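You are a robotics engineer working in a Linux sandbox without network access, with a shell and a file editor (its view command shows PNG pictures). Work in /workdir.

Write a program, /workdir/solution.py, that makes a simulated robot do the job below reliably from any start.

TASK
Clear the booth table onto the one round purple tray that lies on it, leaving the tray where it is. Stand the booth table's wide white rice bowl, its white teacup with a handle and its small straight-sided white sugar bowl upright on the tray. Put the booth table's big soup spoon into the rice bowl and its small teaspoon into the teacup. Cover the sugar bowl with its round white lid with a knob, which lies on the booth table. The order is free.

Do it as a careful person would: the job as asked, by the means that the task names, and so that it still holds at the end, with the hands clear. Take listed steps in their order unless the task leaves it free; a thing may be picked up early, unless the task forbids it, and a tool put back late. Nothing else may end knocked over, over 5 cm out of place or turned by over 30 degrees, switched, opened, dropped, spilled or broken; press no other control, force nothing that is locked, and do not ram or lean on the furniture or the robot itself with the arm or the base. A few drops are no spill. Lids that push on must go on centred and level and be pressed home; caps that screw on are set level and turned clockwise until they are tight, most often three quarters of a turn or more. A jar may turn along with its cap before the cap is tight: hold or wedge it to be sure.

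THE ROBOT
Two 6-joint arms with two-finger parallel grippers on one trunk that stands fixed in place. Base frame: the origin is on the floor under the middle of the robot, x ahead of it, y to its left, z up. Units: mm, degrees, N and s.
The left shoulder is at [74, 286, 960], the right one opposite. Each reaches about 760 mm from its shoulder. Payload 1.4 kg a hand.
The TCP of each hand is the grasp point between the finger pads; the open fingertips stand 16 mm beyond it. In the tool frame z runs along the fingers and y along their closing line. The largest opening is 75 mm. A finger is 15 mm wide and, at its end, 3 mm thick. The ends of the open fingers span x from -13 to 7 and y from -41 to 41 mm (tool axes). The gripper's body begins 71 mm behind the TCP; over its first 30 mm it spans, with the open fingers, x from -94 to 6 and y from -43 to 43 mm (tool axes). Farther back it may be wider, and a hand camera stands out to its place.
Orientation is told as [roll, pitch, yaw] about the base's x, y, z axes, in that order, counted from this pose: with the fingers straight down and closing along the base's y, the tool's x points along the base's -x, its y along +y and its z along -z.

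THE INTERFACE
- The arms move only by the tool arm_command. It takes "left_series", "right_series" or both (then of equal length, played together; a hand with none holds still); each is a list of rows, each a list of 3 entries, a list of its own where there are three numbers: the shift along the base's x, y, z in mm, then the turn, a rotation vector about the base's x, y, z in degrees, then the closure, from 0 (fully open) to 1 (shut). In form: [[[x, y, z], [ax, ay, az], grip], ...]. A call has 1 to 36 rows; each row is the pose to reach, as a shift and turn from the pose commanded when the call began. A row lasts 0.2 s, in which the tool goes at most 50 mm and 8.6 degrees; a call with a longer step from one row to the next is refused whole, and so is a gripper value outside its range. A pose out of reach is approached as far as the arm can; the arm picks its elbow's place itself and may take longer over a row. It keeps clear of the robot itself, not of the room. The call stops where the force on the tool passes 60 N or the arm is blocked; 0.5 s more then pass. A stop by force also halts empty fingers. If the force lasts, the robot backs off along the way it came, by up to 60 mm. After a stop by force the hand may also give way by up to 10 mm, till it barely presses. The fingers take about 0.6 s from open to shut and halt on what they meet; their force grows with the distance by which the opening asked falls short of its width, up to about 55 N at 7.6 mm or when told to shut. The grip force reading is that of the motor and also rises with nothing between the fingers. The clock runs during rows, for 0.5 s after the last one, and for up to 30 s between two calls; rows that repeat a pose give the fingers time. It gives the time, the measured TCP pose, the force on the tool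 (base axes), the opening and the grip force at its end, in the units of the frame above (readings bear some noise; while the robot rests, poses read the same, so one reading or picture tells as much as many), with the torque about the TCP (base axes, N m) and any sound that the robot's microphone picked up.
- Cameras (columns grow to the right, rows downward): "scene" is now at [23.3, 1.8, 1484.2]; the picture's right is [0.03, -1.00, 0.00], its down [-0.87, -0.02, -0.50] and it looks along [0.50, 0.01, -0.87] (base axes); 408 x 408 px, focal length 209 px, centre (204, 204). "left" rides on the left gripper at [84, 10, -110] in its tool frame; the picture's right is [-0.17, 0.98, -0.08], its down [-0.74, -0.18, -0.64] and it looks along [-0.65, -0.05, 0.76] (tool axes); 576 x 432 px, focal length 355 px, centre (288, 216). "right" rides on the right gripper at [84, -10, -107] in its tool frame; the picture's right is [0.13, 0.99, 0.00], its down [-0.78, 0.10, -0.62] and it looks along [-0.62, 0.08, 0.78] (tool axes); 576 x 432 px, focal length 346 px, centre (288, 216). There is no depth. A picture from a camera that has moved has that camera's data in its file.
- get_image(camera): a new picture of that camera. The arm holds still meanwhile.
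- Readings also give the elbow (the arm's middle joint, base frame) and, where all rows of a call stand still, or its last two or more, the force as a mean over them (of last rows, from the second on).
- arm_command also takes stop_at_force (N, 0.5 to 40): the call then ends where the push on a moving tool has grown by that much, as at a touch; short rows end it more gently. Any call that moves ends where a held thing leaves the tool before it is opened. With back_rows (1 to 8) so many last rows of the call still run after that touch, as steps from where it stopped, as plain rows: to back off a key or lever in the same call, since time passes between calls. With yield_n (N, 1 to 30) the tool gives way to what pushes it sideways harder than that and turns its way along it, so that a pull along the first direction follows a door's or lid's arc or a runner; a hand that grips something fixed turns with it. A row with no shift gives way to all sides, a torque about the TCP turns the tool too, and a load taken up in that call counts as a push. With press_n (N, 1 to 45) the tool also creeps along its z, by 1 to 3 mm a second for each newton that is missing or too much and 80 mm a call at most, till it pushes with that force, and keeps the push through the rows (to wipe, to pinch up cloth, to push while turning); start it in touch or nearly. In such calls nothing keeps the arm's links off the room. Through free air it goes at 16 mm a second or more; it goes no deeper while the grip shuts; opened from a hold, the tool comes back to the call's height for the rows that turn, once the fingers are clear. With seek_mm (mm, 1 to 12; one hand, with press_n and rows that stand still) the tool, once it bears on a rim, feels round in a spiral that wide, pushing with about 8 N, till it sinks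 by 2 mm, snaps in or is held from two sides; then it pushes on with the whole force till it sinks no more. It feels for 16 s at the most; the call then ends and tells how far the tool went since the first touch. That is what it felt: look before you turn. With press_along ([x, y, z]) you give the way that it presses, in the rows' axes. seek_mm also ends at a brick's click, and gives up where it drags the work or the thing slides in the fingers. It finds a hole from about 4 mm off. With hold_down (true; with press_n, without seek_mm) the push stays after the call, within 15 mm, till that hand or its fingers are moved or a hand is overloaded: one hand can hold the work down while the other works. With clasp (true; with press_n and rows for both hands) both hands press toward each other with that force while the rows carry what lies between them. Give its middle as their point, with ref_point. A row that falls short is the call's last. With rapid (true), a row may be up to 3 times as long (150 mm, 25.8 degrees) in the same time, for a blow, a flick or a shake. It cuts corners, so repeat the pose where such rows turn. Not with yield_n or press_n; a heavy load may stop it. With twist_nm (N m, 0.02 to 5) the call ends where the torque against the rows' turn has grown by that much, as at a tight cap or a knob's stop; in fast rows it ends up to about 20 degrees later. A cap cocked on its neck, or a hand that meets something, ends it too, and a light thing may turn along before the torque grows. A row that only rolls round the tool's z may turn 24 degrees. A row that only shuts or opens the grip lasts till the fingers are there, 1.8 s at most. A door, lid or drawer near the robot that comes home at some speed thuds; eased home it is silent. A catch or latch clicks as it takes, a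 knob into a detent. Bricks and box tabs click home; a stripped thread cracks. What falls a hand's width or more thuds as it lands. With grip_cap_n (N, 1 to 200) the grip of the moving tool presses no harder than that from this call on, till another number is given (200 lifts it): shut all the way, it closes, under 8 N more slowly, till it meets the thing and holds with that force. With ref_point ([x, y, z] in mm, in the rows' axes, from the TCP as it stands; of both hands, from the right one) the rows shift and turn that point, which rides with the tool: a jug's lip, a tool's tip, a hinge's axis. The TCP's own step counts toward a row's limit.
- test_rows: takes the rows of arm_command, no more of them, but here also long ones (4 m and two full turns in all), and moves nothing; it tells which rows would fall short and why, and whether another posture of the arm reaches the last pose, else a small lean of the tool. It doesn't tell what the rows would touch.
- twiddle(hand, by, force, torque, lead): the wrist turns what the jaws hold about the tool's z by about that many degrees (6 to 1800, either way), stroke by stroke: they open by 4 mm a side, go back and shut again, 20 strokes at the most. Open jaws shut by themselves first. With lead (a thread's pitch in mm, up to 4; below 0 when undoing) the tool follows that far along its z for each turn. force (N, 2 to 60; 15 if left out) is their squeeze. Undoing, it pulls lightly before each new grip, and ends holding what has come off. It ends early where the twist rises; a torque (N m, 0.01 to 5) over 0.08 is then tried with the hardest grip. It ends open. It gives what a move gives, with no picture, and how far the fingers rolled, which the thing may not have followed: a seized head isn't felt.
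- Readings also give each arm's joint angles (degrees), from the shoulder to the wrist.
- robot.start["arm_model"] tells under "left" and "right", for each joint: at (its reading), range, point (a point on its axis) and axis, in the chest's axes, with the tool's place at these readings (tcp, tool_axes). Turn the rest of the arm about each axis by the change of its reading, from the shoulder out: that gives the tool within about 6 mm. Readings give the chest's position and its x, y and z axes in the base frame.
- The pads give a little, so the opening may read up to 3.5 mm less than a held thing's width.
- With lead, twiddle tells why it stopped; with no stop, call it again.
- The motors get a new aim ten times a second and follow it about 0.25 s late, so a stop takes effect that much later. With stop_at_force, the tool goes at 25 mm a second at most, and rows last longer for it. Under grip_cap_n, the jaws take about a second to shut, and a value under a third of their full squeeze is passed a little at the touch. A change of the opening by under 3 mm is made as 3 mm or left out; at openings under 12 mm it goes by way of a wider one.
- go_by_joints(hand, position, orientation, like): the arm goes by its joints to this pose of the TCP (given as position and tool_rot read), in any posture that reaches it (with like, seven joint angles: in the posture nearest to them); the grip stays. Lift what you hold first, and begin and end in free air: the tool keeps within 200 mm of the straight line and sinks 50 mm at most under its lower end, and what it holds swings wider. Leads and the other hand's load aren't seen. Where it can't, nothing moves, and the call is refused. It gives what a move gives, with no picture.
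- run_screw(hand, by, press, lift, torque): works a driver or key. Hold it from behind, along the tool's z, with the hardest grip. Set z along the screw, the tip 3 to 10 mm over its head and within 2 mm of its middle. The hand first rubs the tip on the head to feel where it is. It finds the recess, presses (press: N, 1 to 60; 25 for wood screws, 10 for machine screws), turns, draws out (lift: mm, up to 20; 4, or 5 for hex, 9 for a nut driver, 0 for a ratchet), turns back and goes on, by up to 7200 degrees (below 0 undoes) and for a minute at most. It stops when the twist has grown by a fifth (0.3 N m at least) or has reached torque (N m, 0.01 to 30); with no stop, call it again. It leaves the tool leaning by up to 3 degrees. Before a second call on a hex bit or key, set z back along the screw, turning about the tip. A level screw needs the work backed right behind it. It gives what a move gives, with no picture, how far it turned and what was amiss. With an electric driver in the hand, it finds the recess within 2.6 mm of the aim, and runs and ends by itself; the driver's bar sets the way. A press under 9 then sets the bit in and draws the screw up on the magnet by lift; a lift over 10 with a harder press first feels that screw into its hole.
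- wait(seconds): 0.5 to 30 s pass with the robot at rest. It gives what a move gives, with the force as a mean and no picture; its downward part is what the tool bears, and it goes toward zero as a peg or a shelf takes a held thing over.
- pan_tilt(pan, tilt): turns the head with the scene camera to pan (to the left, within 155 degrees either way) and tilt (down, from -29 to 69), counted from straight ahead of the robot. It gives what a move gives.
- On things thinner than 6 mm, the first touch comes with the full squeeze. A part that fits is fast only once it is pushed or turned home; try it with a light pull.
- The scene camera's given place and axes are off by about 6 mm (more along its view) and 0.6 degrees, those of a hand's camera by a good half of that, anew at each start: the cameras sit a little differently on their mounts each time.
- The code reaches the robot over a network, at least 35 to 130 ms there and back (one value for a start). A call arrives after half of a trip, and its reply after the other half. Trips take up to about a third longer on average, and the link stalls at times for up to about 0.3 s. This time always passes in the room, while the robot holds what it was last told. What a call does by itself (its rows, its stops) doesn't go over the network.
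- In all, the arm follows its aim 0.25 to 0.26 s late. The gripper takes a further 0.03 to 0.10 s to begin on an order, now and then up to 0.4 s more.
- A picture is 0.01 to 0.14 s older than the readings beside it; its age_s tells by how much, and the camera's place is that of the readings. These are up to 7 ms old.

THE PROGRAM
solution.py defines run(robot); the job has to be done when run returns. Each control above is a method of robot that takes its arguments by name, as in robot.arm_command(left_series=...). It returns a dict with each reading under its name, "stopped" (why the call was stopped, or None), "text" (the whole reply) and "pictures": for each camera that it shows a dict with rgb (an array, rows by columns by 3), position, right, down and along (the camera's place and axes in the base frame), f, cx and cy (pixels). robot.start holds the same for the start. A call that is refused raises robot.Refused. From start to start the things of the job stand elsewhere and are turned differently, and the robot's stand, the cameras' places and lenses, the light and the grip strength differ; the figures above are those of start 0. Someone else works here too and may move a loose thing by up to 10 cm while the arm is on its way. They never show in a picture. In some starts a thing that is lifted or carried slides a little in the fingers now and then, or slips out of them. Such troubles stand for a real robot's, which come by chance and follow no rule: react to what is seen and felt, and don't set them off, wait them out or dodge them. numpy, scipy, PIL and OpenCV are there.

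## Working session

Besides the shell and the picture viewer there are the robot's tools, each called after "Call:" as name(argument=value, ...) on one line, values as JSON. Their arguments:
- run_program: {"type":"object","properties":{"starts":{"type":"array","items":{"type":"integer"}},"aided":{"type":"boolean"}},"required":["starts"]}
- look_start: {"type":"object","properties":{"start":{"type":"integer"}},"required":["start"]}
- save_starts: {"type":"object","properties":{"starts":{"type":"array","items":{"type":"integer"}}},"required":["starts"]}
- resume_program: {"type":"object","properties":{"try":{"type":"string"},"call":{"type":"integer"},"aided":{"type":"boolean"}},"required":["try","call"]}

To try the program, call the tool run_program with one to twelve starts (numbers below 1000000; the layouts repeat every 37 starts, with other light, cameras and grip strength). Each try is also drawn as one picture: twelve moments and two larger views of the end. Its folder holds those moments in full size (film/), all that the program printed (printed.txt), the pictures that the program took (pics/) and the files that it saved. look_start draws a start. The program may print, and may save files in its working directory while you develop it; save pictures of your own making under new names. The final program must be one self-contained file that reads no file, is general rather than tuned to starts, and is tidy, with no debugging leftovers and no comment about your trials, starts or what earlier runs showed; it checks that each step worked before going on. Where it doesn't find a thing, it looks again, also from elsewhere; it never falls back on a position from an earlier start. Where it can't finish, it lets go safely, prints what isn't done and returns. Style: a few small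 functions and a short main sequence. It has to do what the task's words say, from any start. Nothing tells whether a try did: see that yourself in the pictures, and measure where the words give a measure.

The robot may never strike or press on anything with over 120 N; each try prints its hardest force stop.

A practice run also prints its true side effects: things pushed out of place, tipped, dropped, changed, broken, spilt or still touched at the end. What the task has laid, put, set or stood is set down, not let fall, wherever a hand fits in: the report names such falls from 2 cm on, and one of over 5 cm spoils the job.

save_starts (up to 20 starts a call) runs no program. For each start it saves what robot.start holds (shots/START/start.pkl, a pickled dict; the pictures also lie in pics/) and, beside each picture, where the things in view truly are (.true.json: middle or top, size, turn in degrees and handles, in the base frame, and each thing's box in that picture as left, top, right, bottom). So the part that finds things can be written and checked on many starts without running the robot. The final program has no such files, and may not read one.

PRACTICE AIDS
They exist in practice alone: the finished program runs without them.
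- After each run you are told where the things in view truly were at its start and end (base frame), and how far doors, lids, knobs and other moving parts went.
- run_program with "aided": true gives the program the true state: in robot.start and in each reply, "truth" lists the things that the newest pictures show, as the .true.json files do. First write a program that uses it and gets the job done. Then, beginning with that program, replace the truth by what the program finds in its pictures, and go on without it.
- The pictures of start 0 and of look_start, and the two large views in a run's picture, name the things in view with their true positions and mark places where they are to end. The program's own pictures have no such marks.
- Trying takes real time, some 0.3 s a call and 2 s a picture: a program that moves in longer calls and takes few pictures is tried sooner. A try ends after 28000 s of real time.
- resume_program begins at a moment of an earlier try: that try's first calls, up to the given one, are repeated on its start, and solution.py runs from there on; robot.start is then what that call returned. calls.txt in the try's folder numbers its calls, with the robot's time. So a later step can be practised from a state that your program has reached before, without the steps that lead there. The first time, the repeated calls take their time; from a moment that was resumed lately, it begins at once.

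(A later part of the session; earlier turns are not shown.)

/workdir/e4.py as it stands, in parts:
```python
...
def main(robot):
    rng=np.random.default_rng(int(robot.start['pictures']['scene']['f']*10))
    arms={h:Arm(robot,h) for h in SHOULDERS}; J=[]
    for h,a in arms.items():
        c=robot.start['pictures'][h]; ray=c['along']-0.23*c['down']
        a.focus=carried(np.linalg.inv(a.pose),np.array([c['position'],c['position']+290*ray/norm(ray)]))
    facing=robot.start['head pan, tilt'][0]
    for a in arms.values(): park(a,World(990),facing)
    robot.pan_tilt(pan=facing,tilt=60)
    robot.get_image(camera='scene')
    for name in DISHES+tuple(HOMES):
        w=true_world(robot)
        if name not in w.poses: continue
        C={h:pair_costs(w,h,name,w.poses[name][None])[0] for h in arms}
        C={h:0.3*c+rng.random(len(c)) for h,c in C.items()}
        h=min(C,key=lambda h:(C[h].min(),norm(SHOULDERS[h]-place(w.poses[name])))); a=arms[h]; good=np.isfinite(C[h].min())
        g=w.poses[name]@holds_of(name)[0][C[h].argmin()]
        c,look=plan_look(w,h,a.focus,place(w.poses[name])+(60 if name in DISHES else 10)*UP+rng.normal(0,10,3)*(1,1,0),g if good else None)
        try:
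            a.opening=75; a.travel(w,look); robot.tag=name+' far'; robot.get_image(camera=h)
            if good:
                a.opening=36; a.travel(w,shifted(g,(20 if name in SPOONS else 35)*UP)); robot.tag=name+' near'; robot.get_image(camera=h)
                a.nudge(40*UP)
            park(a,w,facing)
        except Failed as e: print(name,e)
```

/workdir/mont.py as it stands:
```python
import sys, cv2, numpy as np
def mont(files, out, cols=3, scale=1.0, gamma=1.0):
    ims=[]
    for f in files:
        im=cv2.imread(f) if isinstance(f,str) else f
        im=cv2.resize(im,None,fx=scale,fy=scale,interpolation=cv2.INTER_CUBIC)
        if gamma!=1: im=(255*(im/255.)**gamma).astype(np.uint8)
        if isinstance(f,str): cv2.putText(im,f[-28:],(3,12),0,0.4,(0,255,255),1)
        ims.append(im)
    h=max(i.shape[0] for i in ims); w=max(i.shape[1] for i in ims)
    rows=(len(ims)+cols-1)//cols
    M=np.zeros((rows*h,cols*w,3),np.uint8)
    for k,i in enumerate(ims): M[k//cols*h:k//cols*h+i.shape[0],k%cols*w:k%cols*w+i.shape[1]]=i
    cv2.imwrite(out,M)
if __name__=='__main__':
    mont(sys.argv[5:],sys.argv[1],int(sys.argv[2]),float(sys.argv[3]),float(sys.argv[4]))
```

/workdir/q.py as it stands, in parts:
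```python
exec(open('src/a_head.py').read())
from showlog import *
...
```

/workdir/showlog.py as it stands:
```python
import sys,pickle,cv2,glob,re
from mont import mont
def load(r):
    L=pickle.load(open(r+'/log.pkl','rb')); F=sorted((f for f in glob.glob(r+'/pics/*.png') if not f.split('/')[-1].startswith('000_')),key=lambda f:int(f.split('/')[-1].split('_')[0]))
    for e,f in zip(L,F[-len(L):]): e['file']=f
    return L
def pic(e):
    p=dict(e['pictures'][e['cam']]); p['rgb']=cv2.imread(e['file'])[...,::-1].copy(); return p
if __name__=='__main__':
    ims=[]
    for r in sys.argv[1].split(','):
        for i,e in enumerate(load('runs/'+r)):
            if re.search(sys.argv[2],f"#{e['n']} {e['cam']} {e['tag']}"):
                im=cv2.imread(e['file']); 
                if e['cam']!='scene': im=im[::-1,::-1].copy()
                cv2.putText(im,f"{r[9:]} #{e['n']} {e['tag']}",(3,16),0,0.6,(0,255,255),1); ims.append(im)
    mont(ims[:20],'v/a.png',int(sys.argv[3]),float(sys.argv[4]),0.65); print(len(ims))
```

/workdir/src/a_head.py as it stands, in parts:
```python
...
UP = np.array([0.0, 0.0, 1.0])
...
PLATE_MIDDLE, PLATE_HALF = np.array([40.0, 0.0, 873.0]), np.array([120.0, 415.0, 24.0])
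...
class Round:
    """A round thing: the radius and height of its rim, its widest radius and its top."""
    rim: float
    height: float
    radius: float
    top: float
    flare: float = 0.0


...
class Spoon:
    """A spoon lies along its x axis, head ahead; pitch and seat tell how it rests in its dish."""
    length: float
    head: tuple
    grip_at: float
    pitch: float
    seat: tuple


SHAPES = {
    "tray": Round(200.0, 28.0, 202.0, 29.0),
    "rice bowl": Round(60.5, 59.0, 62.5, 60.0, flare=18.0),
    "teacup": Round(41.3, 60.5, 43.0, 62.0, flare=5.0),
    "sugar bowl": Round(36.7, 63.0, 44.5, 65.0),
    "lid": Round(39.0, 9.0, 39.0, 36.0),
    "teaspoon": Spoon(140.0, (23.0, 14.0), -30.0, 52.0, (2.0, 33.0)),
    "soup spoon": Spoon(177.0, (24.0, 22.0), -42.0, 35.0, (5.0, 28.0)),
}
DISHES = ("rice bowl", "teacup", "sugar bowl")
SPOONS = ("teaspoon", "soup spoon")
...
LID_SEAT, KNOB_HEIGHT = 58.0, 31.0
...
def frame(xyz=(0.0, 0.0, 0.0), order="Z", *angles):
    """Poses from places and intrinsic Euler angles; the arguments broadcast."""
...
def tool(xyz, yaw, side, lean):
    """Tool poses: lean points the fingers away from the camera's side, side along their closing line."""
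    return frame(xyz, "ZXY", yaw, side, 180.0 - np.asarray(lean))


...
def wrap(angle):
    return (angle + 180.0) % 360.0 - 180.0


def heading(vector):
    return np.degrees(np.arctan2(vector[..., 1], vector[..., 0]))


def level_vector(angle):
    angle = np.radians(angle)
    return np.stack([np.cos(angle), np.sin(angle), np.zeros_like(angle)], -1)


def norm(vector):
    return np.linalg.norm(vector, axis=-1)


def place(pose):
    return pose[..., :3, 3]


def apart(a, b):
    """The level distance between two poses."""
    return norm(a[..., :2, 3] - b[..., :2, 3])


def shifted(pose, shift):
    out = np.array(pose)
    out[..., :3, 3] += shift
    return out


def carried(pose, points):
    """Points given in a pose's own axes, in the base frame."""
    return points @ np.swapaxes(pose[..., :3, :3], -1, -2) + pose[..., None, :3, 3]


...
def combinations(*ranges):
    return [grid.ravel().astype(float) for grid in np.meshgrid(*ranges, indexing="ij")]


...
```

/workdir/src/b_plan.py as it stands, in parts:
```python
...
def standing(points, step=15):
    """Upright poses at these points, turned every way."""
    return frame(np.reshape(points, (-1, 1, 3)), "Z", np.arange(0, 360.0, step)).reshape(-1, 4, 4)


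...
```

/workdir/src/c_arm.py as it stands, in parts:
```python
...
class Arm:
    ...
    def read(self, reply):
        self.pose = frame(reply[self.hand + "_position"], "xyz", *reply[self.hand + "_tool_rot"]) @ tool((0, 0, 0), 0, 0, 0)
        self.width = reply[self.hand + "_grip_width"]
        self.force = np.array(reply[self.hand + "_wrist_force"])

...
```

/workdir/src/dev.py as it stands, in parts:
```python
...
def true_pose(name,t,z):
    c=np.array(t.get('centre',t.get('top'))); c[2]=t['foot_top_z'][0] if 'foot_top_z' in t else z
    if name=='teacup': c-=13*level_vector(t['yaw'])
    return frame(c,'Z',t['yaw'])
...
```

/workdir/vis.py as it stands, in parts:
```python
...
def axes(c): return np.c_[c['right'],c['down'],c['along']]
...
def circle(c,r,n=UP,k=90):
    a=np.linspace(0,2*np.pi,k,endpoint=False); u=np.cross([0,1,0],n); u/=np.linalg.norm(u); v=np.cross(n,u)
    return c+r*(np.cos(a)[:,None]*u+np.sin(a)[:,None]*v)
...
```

View /workdir/v/a.png

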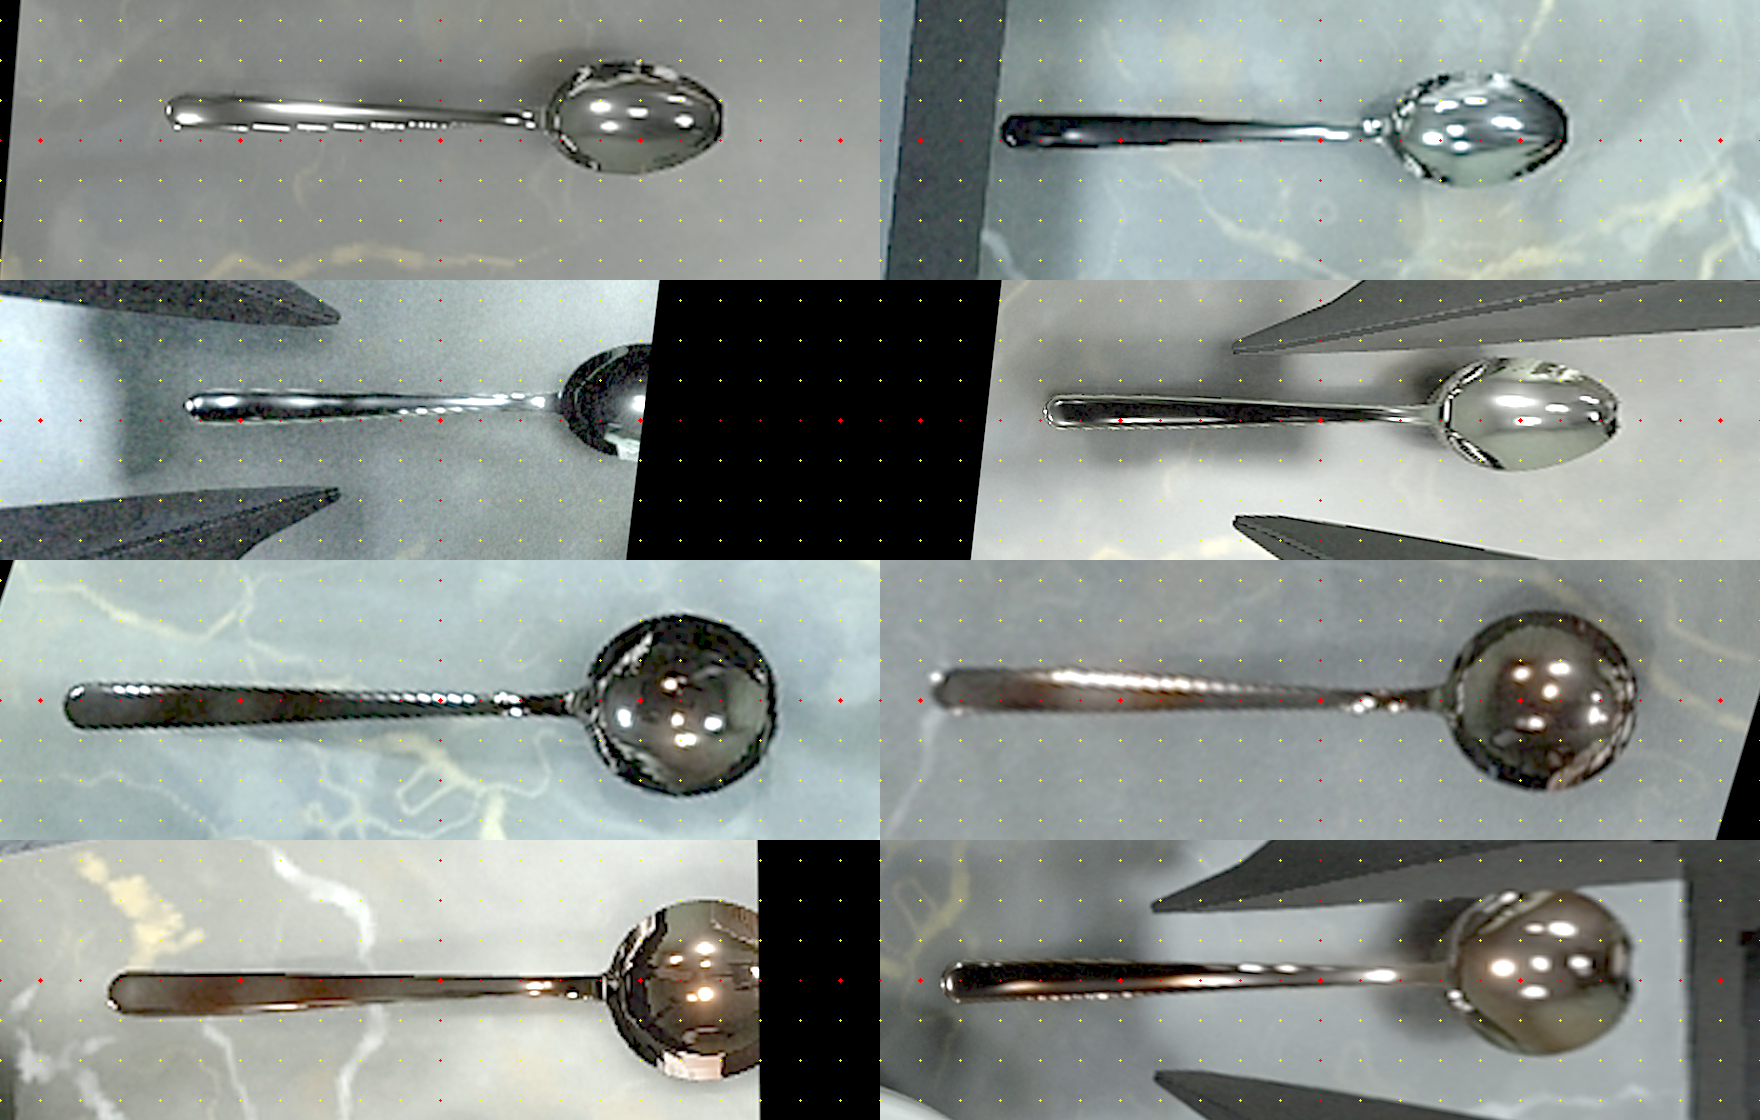

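```bash
cd /workdir && python3 - <<'E'
import re
s=open('src/a_head.py').read()
s=s.replace('''    """A round thing: the radius and height of its rim, its widest radius and its top."""
    rim: float
    height: float
    radius: float
''','''    """A round thing: the radius, height and half thickness of its rim, its widest radius and its top."""
    rim: float
    height: float
    lip: float
    radius: float
''')
s=s.replace('''    length: float
    head: tuple
    grip_at''','''    length: float
    top: float
    head: tuple
    handle: tuple
    grip_at''')
s=s[:s.index('SHAPES = {')]+'''SHAPES = {
    "tray": Round(200.0, 27.0, 2.0, 202.0, 29.0),
    "rice bowl": Round(60.3, 58.0, 2.0, 62.5, 60.0, flare=18.0),
    "teacup": Round(41.2, 60.2, 1.8, 43.0, 62.0, flare=5.0),
    "sugar bowl": Round(36.7, 63.0, 2.2, 44.5, 65.0, flare=-10.0),
    "lid": Round(37.5, 8.5, 1.5, 39.0, 36.0),
    "teaspoon": Spoon(140.0, 14.0, (22.0, 14.3), (4.2, 2.0), -30.0, 52.0, (2.0, 33.0)),
    "soup spoon": Spoon(177.0, 18.0, (23.5, 22.5), (5.5, 2.5), -42.0, 35.0, (5.0, 28.0)),
}
'''+s[s.index('DISHES = '):]
open('src/a_head.py','w').write(s)
E
cat > src/d_see.py <<'E'

# ---------------------------------------------------------------- seeing

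def box_corners(low, high):
    return np.array(list(itertools.product(*zip(low, high))), float)


def hand_hulls(pose, opening):
    """The corners of convex bodies that cover the gripper's body and its fingers."""
    finger = np.vstack([box_corners((-12, -1, 16), (6, 5, 17)), box_corners((-60, -1, -72), (6, 34, -52))])
    hulls = [box_corners((-94, -opening / 2 - 36, -105), (6, opening / 2 + 30, -62))]
    return [carried(pose, hull) for hull in hulls + [(finger + (0, opening / 2, 0)) * (1, side, 1) for side in (-1, 1)]]


class View:
    """A picture, its camera, and the part of it that the robot does not hide."""

    def __init__(self, picture, hulls=()):
        self.axes = np.transpose([picture["right"], picture["down"], picture["along"]])
        self.eye, self.f = np.array(picture["position"]), picture["f"]
        self.centre = np.array([picture["cx"], picture["cy"]]) - 0.5
        self.rgb = np.asarray(picture["rgb"], np.float32) + 4
        self.light = np.log(self.rgb.mean(2))
        self.shown = np.ones(self.light.shape, np.float32)
        for hull in [box_corners(PLATE_MIDDLE - PLATE_HALF, PLATE_MIDDLE + PLATE_HALF), *hulls]:
            self.hide(hull)

    def hide(self, hull):
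        points = np.linspace(hull[:, None], hull[None], 30).reshape(-1, 3)
        points = points[(points - self.eye) @ self.axes[:, 2] > 10]
        if len(points):
            cv2.fillConvexPoly(self.shown, cv2.convexHull(np.int32(self.pixels(points))), 0)

    def pixels(self, points):
        local = ((points - self.eye).reshape(-1, 3) @ self.axes).reshape(points.shape)
        return local[..., :2] * (self.f / np.maximum(local[..., 2:], 1)) + self.centre

    def scale(self, point):
        """The size of a pixel at this point."""
        return max((point - self.eye) @ self.axes[:, 2], 50) / self.f

    def sample(self, image, points):
        pixels = np.float32(self.pixels(points)).reshape(-1, points.shape[-2], 2)
        return cv2.remap(image, pixels, None, cv2.INTER_LINEAR).reshape(points.shape[:-1] + image.shape[2:])

    def edges(self, blur, contrast=0.1, light=None):
        """For each pixel, the way its edge runs in space with the bright side to the left, and whether it is shown."""
        light = self.light if light is None else light
        down, right = (ndimage.gaussian_filter(light, blur, order) for order in ((1, 0), (0, 1)))
        v, u = (np.indices(light.shape) - self.centre[::-1, None, None]) / self.f
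        way = np.cross(np.dstack([u, v, np.ones_like(u)]), np.dstack([right, down, -right * u - down * v])) @ self.axes.T
        slope = np.hypot(right, down) * blur * 2.5
        way *= (self.shown * slope / (slope + contrast) / (norm(way) + 1e-9))[..., None]
        return np.float32(np.dstack([way, self.shown]))


def curve(points, swell, bright, both_sides=False):
    """Rows (point, tangent, swell, bright) of an outline that has the thing to its left and lies swell outside the points."""
    tangents = np.gradient(points, axis=0, edge_order=2)
    rows = np.column_stack(np.broadcast_arrays(*points.T, *tangents.T, swell, bright))
    return np.vstack([rows, rows * (1, 1, 1, -1, -1, -1, 1, 1)]) if both_sides else rows


def outline_of(name, detail=1):
    """The edges by which a thing is known, in its own axes."""
    shape, ring = SHAPES[name], level_vector(np.arange(0, 360, 15 / detail))
    if name in SPOONS:
        end, neck = shape.handle[0] - shape.length / 2, shape.length / 2 - 2 * shape.head[0] - 4
        part = np.linspace(0, 1, 12 * detail)
        handle = np.column_stack([end + part * (neck - end), 0 * part, 3 + (shape.top - 5) * np.sin(2.3 * part)])
        head = (ring * (*shape.head, 0) + (shape.length / 2 - shape.head[0], 0, 0.55 * shape.top))[::2]
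        tip = shape.handle[0] * level_vector(np.linspace(140, 220, 1 + 2 * detail)) + handle[0]
        return np.vstack([curve(handle, np.interp(part, (0.2, 1), shape.handle), 0, True), curve(head, 0, 0), curve(tip, 0, 0)])
    rim = curve(shape.rim * ring + shape.height * UP, shape.lip, 1, name in DISHES)
    return np.vstack([rim, curve(5.5 * ring[::3] + KNOB_HEIGHT * UP, 4.5, 0)]) if name == "lid" else rim


def evidence(view, edges, outline, poses, shifts=np.zeros(3)):
    """How well the edges bear out an outline at each of the poses, from 0 to 1; what is hidden counts little."""
    points, tangents = carried(poses, outline[:, :3]), outline[:, 3:6] @ np.swapaxes(poses[..., :3, :3], -1, -2)
    rays = unit(points - view.eye)
    outward = unit(np.cross(rays, tangents))
    found = view.sample(edges, points + outline[:, 6:7] * outward + shifts)
    along = np.einsum("...k,...k", found[..., :3], np.cross(outward, rays))
    either = 2 * np.abs(along) - 1.15 * np.sqrt(np.einsum("...k,...k", found[..., :3], found[..., :3]))
    return np.where(outline[:, 7], along, either).mean(-1) / (0.7 * found[..., 3].mean(-1) + 0.3)


def blurred(outline, blur):
    """The outline as a picture with this blur shows it: the two sides of thin parts move apart."""
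    out = outline.copy()
    out[:, 6] = np.where(out[:, 8], (out[:, 6] ** 4 + blur ** 4) ** 0.25, out[:, 6])
    return out


def search(view, name, points, step, count=3, light=None):
    """The likeliest poses of a thing among these points, which lie step apart."""
    scale = view.scale(points.mean(0))
    blur = max(0.55 * step / scale, 0.7)
    edges, outline = view.edges(blur, light=light), blurred(outline_of(name), np.hypot(blur, 0.6) * scale)
    poses, offsets = standing(points.mean(0), 6 if name in SPOONS else 360), (points - points.mean(0))[:, None, None]
    scores = np.vstack([evidence(view, edges, outline, poses, part)
                        for part in np.array_split(offsets, 1 + len(points) * len(poses) // 2000)])
    best, found = scores.max(1), []
    for _ in range(count):
        k = best.argmax()
        found.append(shifted(poses[scores[k].argmax()], offsets[k, 0, 0]))
        best[norm(points - points[k]) < 25] = -1
    return found


def fit(view, name, pose, spread, light=None):
    """The score and the pose near this one that suits the picture best; spread is how far it may be off in each of six ways."""
    scale, random = view.scale(place(pose)), np.random.default_rng(0)
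    mean, cover = np.zeros(6), np.eye(6)
    for blur in (max(1.2 / scale, 0.7), np.clip(1 / scale, 0.7, 1.2)):
        edges, outline = view.edges(blur, light=light), blurred(outline_of(name, 3), np.hypot(blur, 0.6) * scale)
        middle = outline[:, :3].mean(0)
        for _ in range(7):
            draws = np.vstack([mean, random.multivariate_normal(mean, cover, 200)])
            steps = draws * spread
            poses = pose @ frame(middle + steps[:, :3], "XYZ", *steps[:, 3:].T) @ frame(-middle)
            scores = evidence(view, edges, outline, poses) - 0.003 * (draws[:, 2:5] ** 2).sum(1)
            best = draws[np.argsort(-scores)[:20]]
            mean, cover = best.mean(0), (best - mean).T @ (best - mean) / len(best)
    return scores.max(), poses[scores.argmax()]


def grid(middle, reach, step, heights=(0,)):
    x, y, z = combinations(np.arange(-reach, reach + 1, step), np.arange(-reach, reach + 1, step), heights)
    return middle + np.column_stack([x, y, z])[np.hypot(x, y) <= reach]


def find(view, name, near, reach):
    """The score and pose of the thing within reach of a point in a hand's picture."""
    if name in SPOONS:
        guesses, spread = search(view, name, grid(near, reach, 3), 3), (4, 2, 4, 0, 2, 3)
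    else:
        guesses, spread = search(view, name, grid(near, reach, 3, (-8, 0, 8)), 3), (4, 4, 6, 3, 3, 0)
    return max((fit(view, name, guess, spread) for guess in guesses), key=lambda found: found[0])
E
python3 - <<'E'
s=open('/workdir/src/d_see.py').read()
s=s.replace("*points.T, *tangents.T, swell, bright))","*points.T, *tangents.T, swell, bright, both_sides))").replace("(1, 1, 1, -1, -1, -1, 1, 1)","(1, 1, 1, -1, -1, -1, 1, 1, 1)")
open('/workdir/src/d_see.py','w').write(s)
s=open('/workdir/src/a_head.py').read()
s=s.replace('''def place(pose):''','''def unit(vector):
    return vector / (norm(vector)[..., None] + 1e-9)


def place(pose):''')
open('/workdir/src/a_head.py','w').write(s)
E
cat > lab.py <<'E'
import os
os.environ['OMP_NUM_THREADS']=os.environ['OPENBLAS_NUM_THREADS']='1'
import sys,time,glob,re
exec(''.join(open('src/%s.py'%f).read() for f in ('a_head','b_plan','c_arm','d_see','dev')))
from showlog import load,pic
from mont import mont
def hand_pose(e,h=None):
    h=h or e['cam']; return frame(e[h+'_position'],'xyz',*e[h+'_tool_rot'])@tool((0,0,0),0,0,0)
def view_of(e):
    return View(pic(e),hand_hulls(hand_pose(e),e[e['cam']+'_grip_width']) if e['cam']!='scene' else ())
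def draw(v,items,text='',k=1,mask=True):
    im=(255*np.clip((v.rgb[...,::-1]-4)/np.percentile(v.rgb,99.5),0,1)**0.65).astype(np.uint8).copy()
    if mask: im[(cv2.dilate(v.shown,np.ones((2,2)))>v.shown)]=(255,0,255)
    im=cv2.resize(im,None,fx=k,fy=k,interpolation=cv2.INTER_CUBIC)
    for n,P,col in items:
        o=outline_of(n,1) if isinstance(n,str) else n; p=carried(P,o[:,:3]); t=o[:,3:6]@P[:3,:3].T; p=p+o[:,6:7]*unit(np.cross(p-v.eye,t))
        for a,b in (v.pixels(p)+0.5)*k-0.5:
            if abs(a)<5000 and abs(b)<5000: cv2.circle(im,(int(round(a*16)),int(round(b*16))),20,col,-1,cv2.LINE_AA,4)
    if v.light.shape[0]!=v.light.shape[1]: im=im[::-1,::-1].copy()
    cv2.putText(im,text,(3,18),0,0.65,(0,255,255),2); return im
def tilt(P): return np.degrees(np.arccos(min(P[2,2],1)))
RUNS=sorted(glob.glob('runs/008_*'),key=lambda r:int(r.split('start')[1]))
E
cat > t_hand.py <<'E'
from lab import *
ims=[]
for r in RUNS:
    for e in load(r):
        if e['cam']=='scene' or not re.search(sys.argv[1],e['tag']): continue
        n=e['tag'].rsplit(' ',1)[0]; T=true_pose(n,e['T'][n],0); v=view_of(e); t=time.time()
        s,P=find(v,n,place(T)+(7,-5,3),45); H=SHAPES[n].top*UP
        txt='%s %s %.2f'%(r[14:],e['tag'],s)
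        print(txt,(carried(P,H[None])-carried(T,H[None]))[0],'tilt %.1f'%tilt(P),'yaw %.0f'%wrap(heading(P[:3,0])-heading(T[:3,0])) if n in SPOONS else '','%.1fs'%(time.time()-t))
        ims.append((s,draw(v,[(n,P,(0,255,0))],txt)))
mont([i for s,i in sorted(ims,key=lambda a:a[0])[:12]],'v/a.png',4,0.8)
E
python3 t_hand.py "(bowl|cup|lid) near"
```

```text
1 rice bowl near 0.63 [ 2.3 -4.7 -1.8] tilt 2.5  0.4s
1 teacup near 0.58 [3.  6.5 0.9] tilt 1.6  0.4s
1 sugar bowl near 0.64 [-0.  -2.2 -2.6] tilt 6.2  0.3s
1 lid near 0.73 [ 5.6 -2.9  0.7] tilt 2.7  0.3s
2 rice bowl near 0.57 [-6.8  0.1  3.4] tilt 3.4  0.4s
2 teacup near 0.62 [ 0.6  2.2 10.3] tilt 2.7  0.4s
2 sugar bowl near 0.58 [-5.1  4.   9.4] tilt 1.0  0.4s
2 lid near 0.66 [ 4.8 -0.   7. ] tilt 1.2  0.3s
3 rice bowl near 0.55 [-1.9  5.3  1.3] tilt 2.9  0.4s
3 teacup near 0.59 [-4.9  5.7 11.4] tilt 1.3  0.4s
3 sugar bowl near 0.61 [1.9 2.6 7.1] tilt 2.7  0.3s
3 lid near 0.67 [ 3.8 -2.2  9.1] tilt 1.0  0.3s
4 rice bowl near 0.55 [ 0.2 11.3 -1.2] tilt 2.0  0.4s
4 teacup near 0.56 [ -5.2 -10.3  10.3] tilt 2.2  0.4s
4 sugar bowl near 0.63 [-3.7 -5.3 -1. ] tilt 5.6  0.4s
4 lid near 0.73 [1.1 0.2 0.5] tilt 2.2  0.3s
6 rice bowl near 0.46 [ 2.3 -3.8  6. ] tilt 1.8  0.4s
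6 teacup near 0.52 [-7.3  0.4 10.7] tilt 6.7  0.4s
6 sugar bowl near 0.65 [-2.5  4.  10.3] tilt 3.4  0.4s
6 lid near 0.72 [-3.5  0.3  4.6] tilt 2.2  0.3s
7 rice bowl near 0.58 [1.8 1.5 5.6] tilt 2.4  0.4s
7 teacup near 0.57 [1.7 2.  4.1] tilt 0.5  0.4s
7 sugar bowl near 0.58 [-7.3  3.6 -4.3] tilt 3.7  0.4s
7 lid near 0.72 [ 0.8  0.2 -2.2] tilt 2.5  0.3s
9 rice bowl near 0.51 [ 1.6 -1.3  3.3] tilt 1.8  0.4s
9 teacup near 0.54 [ 1.3  1.1 -0.3] tilt 3.2  0.4s
9 sugar bowl near 0.59 [-0.5 -1.   0.8] tilt 1.1  0.4s
10 rice bowl near 0.49 [-3.4  3.6  3.8] tilt 3.8  0.4s
10 teacup near 0.57 [ 1.1 -3.4  8.8] tilt 3.2  0.4s
10 sugar bowl near 0.61 [ -7.5 -10.7   3.3] tilt 4.5  0.4s
10 lid near 0.76 [ 2.6 -5.2  4.2] tilt 2.0  0.3s
13 rice bowl near 0.58 [ 0.7 -8.4 -6.8] tilt 2.4  0.4s
13 teacup near 0.61 [ -8.3 -15.3   9.2] tilt 4.6  0.4s
13 sugar bowl near 0.57 [-0.9 -8.7  3.3] tilt 4.0  0.4s
13 lid near 0.76 [ 5.6 -0.6 -1. ] tilt 1.5  0.3s
15 rice bowl near 0.60 [-4.9 -8.9  0.2] tilt 1.6  0.4s
15 teacup near 0.59 [-1.4  3.3 -2.3] tilt 3.3  0.4s
15 sugar bowl near 0.62 [ 1.5 -0.7 -1.9] tilt 1.5  0.4s
15 lid near 0.72 [-6.  -7.4  1.8] tilt 1.9  0.3s
20 rice bowl near 0.53 [12.3  6.2 11.3] tilt 3.3  0.4s
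20 teacup near 0.47 [12.9 12.1  8.2] tilt 3.2  0.4s
20 sugar bowl near 0.54 [-2.9  0.3  0.8] tilt 4.6  0.4s
20 lid near 0.78 [4.  5.6 2.6] tilt 3.3  0.3s
26 rice bowl near 0.45 [ 10.5 -16.9 -11.4] tilt 3.9  0.4s
26 teacup near 0.58 [-0.6  1.   5.8] tilt 2.4  0.4s
26 sugar bowl near 0.66 [ 1.6 -2.2  4. ] tilt 1.5  0.4s
26 lid near 0.73 [-0.4 -6.5  3.8] tilt 2.3  0.3s
```

View /workdir/v/a.png

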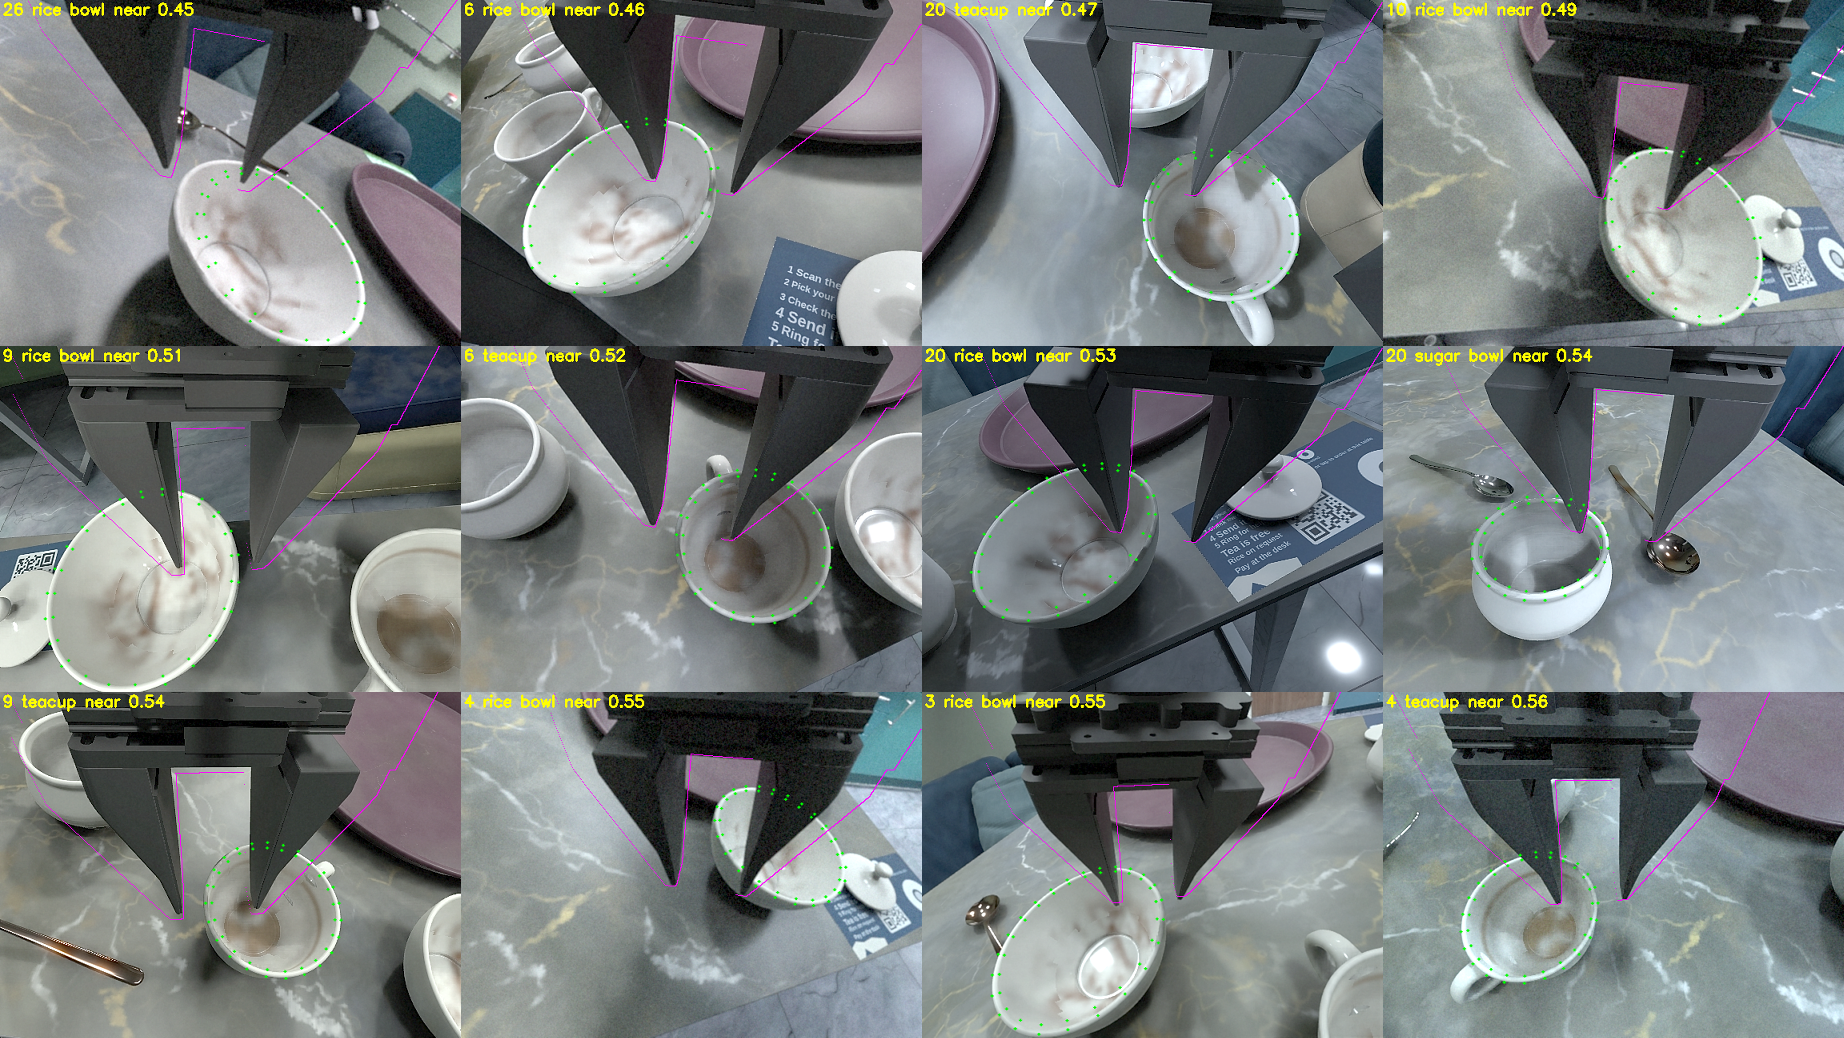

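```bash
cd /workdir && python3 - <<'E'
s=open('src/d_see.py').read()
s=s.replace("for blur in (max(1.2 / scale, 0.7), np.clip(1 / scale, 0.7, 1.2)):","for blur in np.clip(np.array([2.2, 1.2, 1.0]) / scale, 0.7, (9, 9, 1.2)):").replace("for _ in range(7):","for _ in range(6):").replace("contrast=0.1","contrast=0.07").replace("[:20]]","[:25]]")
s=s.replace("        middle = outline[:, :3].mean(0)\n","        middle, cover = outline[:, :3].mean(0), 2 * cover\n")
open('src/d_see.py','w').write(s)
E
python3 t_hand.py "rice bowl near" | tail -4;  python3 t_hand.py "(bowl|cup|lid) far"; cp v/a.png v/b.png; python3 t_hand.py "spoon"
```

```text
13 rice bowl near 0.62 [ 0.8 -8.4 -7. ] tilt 2.6  0.5s
15 rice bowl near 0.65 [-4.6 -8.9  0.6] tilt 1.6  0.5s
20 rice bowl near 0.58 [12.3  6.3 11.2] tilt 3.1  0.5s
26 rice bowl near 0.64 [ 3.4 -0.8  0.6] tilt 2.2  0.5s
1 rice bowl far 0.75 [ 0.3 -2.4  1.9] tilt 2.2  0.5s
1 teacup far 0.82 [6.1 4.1 8. ] tilt 4.1  0.5s
1 sugar bowl far 0.86 [7.3 0.3 5. ] tilt 0.6  0.5s
1 lid far 0.75 [ 6.2 -4.7  0.3] tilt 6.0  0.4s
2 rice bowl far 0.78 [-6.1  2.3  6.4] tilt 2.4  0.5s
2 teacup far 0.79 [ 2.8  4.7 20.7] tilt 4.2  0.5s
2 sugar bowl far 0.85 [-6.8  8.  10.7] tilt 1.1  0.5s
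2 lid far 0.71 [ 9.9  1.  11.2] tilt 5.7  0.4s
3 rice bowl far 0.78 [-8.4  9.5 -0.7] tilt 1.1  0.5s
3 teacup far 0.80 [-3.5 12.5 17.8] tilt 2.0  0.5s
3 sugar bowl far 0.86 [ 5.6  4.7 14.5] tilt 0.6  0.5s
3 lid far 0.73 [ 8.1  5.4 10.7] tilt 2.7  0.4s
4 rice bowl far 0.72 [ 1.4 11.9  1.8] tilt 1.6  0.5s
4 teacup far 0.76 [ -2.8 -13.   19.6] tilt 3.3  0.5s
4 sugar bowl far 0.85 [-9.1 -8.8  1.8] tilt 2.7  0.5s
4 lid far 0.72 [4.5 7.6 2. ] tilt 5.0  0.4s
6 rice bowl far 0.77 [ 4.2 -1.4 13. ] tilt 1.6  0.5s
6 teacup far 0.82 [-0.9 -4.5 15.4] tilt 1.0  0.5s
6 sugar bowl far 0.83 [-0.8  1.8 11.5] tilt 1.7  0.5s
6 lid far 0.77 [-3.2 -2.8  2.9] tilt 1.7  0.4s
7 rice bowl far 0.78 [3.4 8.2 5.3] tilt 2.8  0.5s
7 teacup far 0.81 [3.5 3.8 9.3] tilt 2.5  0.5s
7 sugar bowl far 0.86 [-10.3   8.2   7.6] tilt 0.6  0.5s
7 lid far 0.76 [ 2.6  4.7 -4.2] tilt 4.3  0.4s
9 rice bowl far 0.77 [ 2.4 -1.9  6.2] tilt 2.4  0.5s
9 teacup far 0.75 [-1.9  2.2  3.5] tilt 2.7  0.5s
9 sugar bowl far 0.80 [2.5 1.7 4.8] tilt 1.2  0.5s
9 lid far 0.74 [ 4.2 -1.6  1. ] tilt 2.0  0.4s
10 rice bowl far 0.79 [-1.4  6.9  5.9] tilt 1.9  0.5s
10 teacup far 0.81 [  3.1 -12.5  13.2] tilt 2.9  0.5s
10 sugar bowl far 0.84 [-13.4 -15.   11. ] tilt 1.4  0.5s
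10 lid far 0.74 [5.7 3.6 7.7] tilt 3.7  0.4s
13 rice bowl far 0.77 [ -2.2 -10.7   0.7] tilt 0.2  0.5s
13 teacup far 0.80 [ -6.8 -20.6  12. ] tilt 3.8  0.5s
13 sugar bowl far 0.84 [  0.4 -14.6   8.4] tilt 2.1  0.5s
13 lid far 0.77 [-0.1 -1.  -3.9] tilt 0.4  0.4s
15 rice bowl far 0.75 [ -0.5 -12.1   3.3] tilt 3.5  0.5s
15 teacup far 0.80 [-3.8  3.7  3.8] tilt 2.9  0.5s
15 sugar bowl far 0.86 [ 3.  -1.9 -0.9] tilt 0.3  0.5s
15 lid far 0.79 [-1.1 -7.8  3.3] tilt 3.9  0.4s
20 rice bowl far 0.78 [ 0.1 12.6  5.2] tilt 1.5  0.5s
20 teacup far 0.74 [17.2 15.  16.5] tilt 4.6  0.5s
20 sugar bowl far 0.84 [-8.4 -5.7  2.7] tilt 1.7  0.5s
20 lid far 0.78 [ 4.4  6.7 -1.5] tilt 3.9  0.5s
26 rice bowl far 0.76 [1.8 7.1 5.2] tilt 1.9  0.5s
26 teacup far 0.80 [-6.7  8.5  6.1] tilt 3.6  0.5s
26 sugar bowl far 0.87 [1.7 6.7 2.9] tilt 0.8  0.5s
26 lid far 0.69 [5.  0.5 3.6] tilt 5.2  0.4s
1 teaspoon far 0.52 [ 0.4 -4.6 -2. ] tilt 1.0 yaw 0 0.5s
1 soup spoon far 0.59 [-1.4 -2.5 -0.7] tilt 1.0 yaw -0 0.5s
1 soup spoon near 0.41 [-1.5  1.7 -3.7] tilt 1.8 yaw 2 0.6s
2 teaspoon far 0.54 [-12.8   2.8   3.8] tilt 0.0 yaw -1 0.5s
2 teaspoon near 0.59 [-16.7   0.9   0.2] tilt 1.0 yaw -2 0.6s
2 soup spoon far 0.69 [-8.3  1.9 -2.2] tilt 0.9 yaw 2 0.5s
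2 soup spoon near 0.46 [-9.9  5.1 -3.4] tilt 1.9 yaw 4 0.6s
3 teaspoon far 0.49 [-12.    0.1   4.3] tilt 0.7 yaw 5 0.5s
3 soup spoon far 0.60 [-20.2  -9.2   6.5] tilt 1.4 yaw 2 0.5s
3 soup spoon near 0.52 [-0.7  0.9 -3.4] tilt 0.7 yaw 1 0.5s
4 teaspoon far 0.52 [  1.4 -12.1   5.6] tilt 2.4 yaw 1 0.5s
4 teaspoon near 0.43 [ 0.1 -5.9 -5.8] tilt 0.4 yaw 2 0.6s
4 soup spoon far 0.49 [-3.6 -4.9  2.2] tilt 2.4 yaw 1 0.5s
4 soup spoon near 0.56 [-1.2  2.3  1.7] tilt 1.5 yaw 1 0.5s
6 teaspoon far 0.67 [-10.9   1.4   6. ] tilt 1.1 yaw 0 0.5s
6 soup spoon far 0.72 [-3.   5.2  8.2] tilt 0.3 yaw -0 0.5s
6 soup spoon near 0.49 [-1.5  3.9  1.5] tilt 2.5 yaw 2 0.5s
7 teaspoon far 0.65 [-4.5  5.  -0.5] tilt 3.6 yaw -1 0.5s
7 soup spoon far 0.55 [-12.7  -5.3   0.4] tilt 0.9 yaw 0 0.5s
7 soup spoon near 0.50 [ 1.6 -1.6  1. ] tilt 4.0 yaw 1 0.6s
9 teaspoon far 0.55 [-6.2 -2.7 -0.9] tilt 3.5 yaw -1 0.5s
9 teaspoon near 0.53 [-2.7  2.6  1. ] tilt 2.5 yaw -1 0.6s
9 soup spoon far 0.71 [0.5 3.  2.2] tilt 2.9 yaw -0 0.5s
9 soup spoon near 0.52 [18.3 -4.3 -7.2] tilt 0.1 yaw 2 0.6s
10 teaspoon far 0.61 [5.5 0.6 2.8] tilt 0.7 yaw -0 0.5s
10 soup spoon far 0.56 [ 6.9 -7.3  6.3] tilt 1.7 yaw 0 0.5s
10 soup spoon near 0.56 [ 6.3 -2.7 -3.2] tilt 3.8 yaw -0 0.6s
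13 teaspoon far 0.63 [1.9 3.3 5.4] tilt 1.7 yaw 1 0.5s
13 soup spoon far 0.60 [9.4 4.5 7.8] tilt 2.4 yaw 1 0.5s
13 soup spoon near 0.58 [9.5 2.1 2.9] tilt 2.9 yaw 2 0.6s
15 teaspoon far 0.63 [-4.   5.1  1.3] tilt 1.8 yaw 0 0.5s
15 teaspoon near 0.65 [-9.1  5.4 -4.1] tilt 2.3 yaw 0 0.6s
15 soup spoon far 0.64 [3.4 3.5 6.4] tilt 1.8 yaw 0 0.5s
15 soup spoon near 0.60 [12.9  1.5 -3.4] tilt 1.3 yaw 1 0.6s
20 teaspoon far 0.62 [-12.1   3.2   6.7] tilt 0.9 yaw -4 0.5s
20 teaspoon near 0.53 [-7.4 -3.2  0.3] tilt 0.5 yaw -4 0.6s
20 soup spoon far 0.69 [-6.4 -5.7  1.6] tilt 5.2 yaw -3 0.5s
20 soup spoon near 0.53 [-6.5 -4.2 -1.8] tilt 2.0 yaw -3 0.6s
26 soup spoon far 0.60 [-4.4  6.3  6. ] tilt 0.5 yaw 0 0.5s
```

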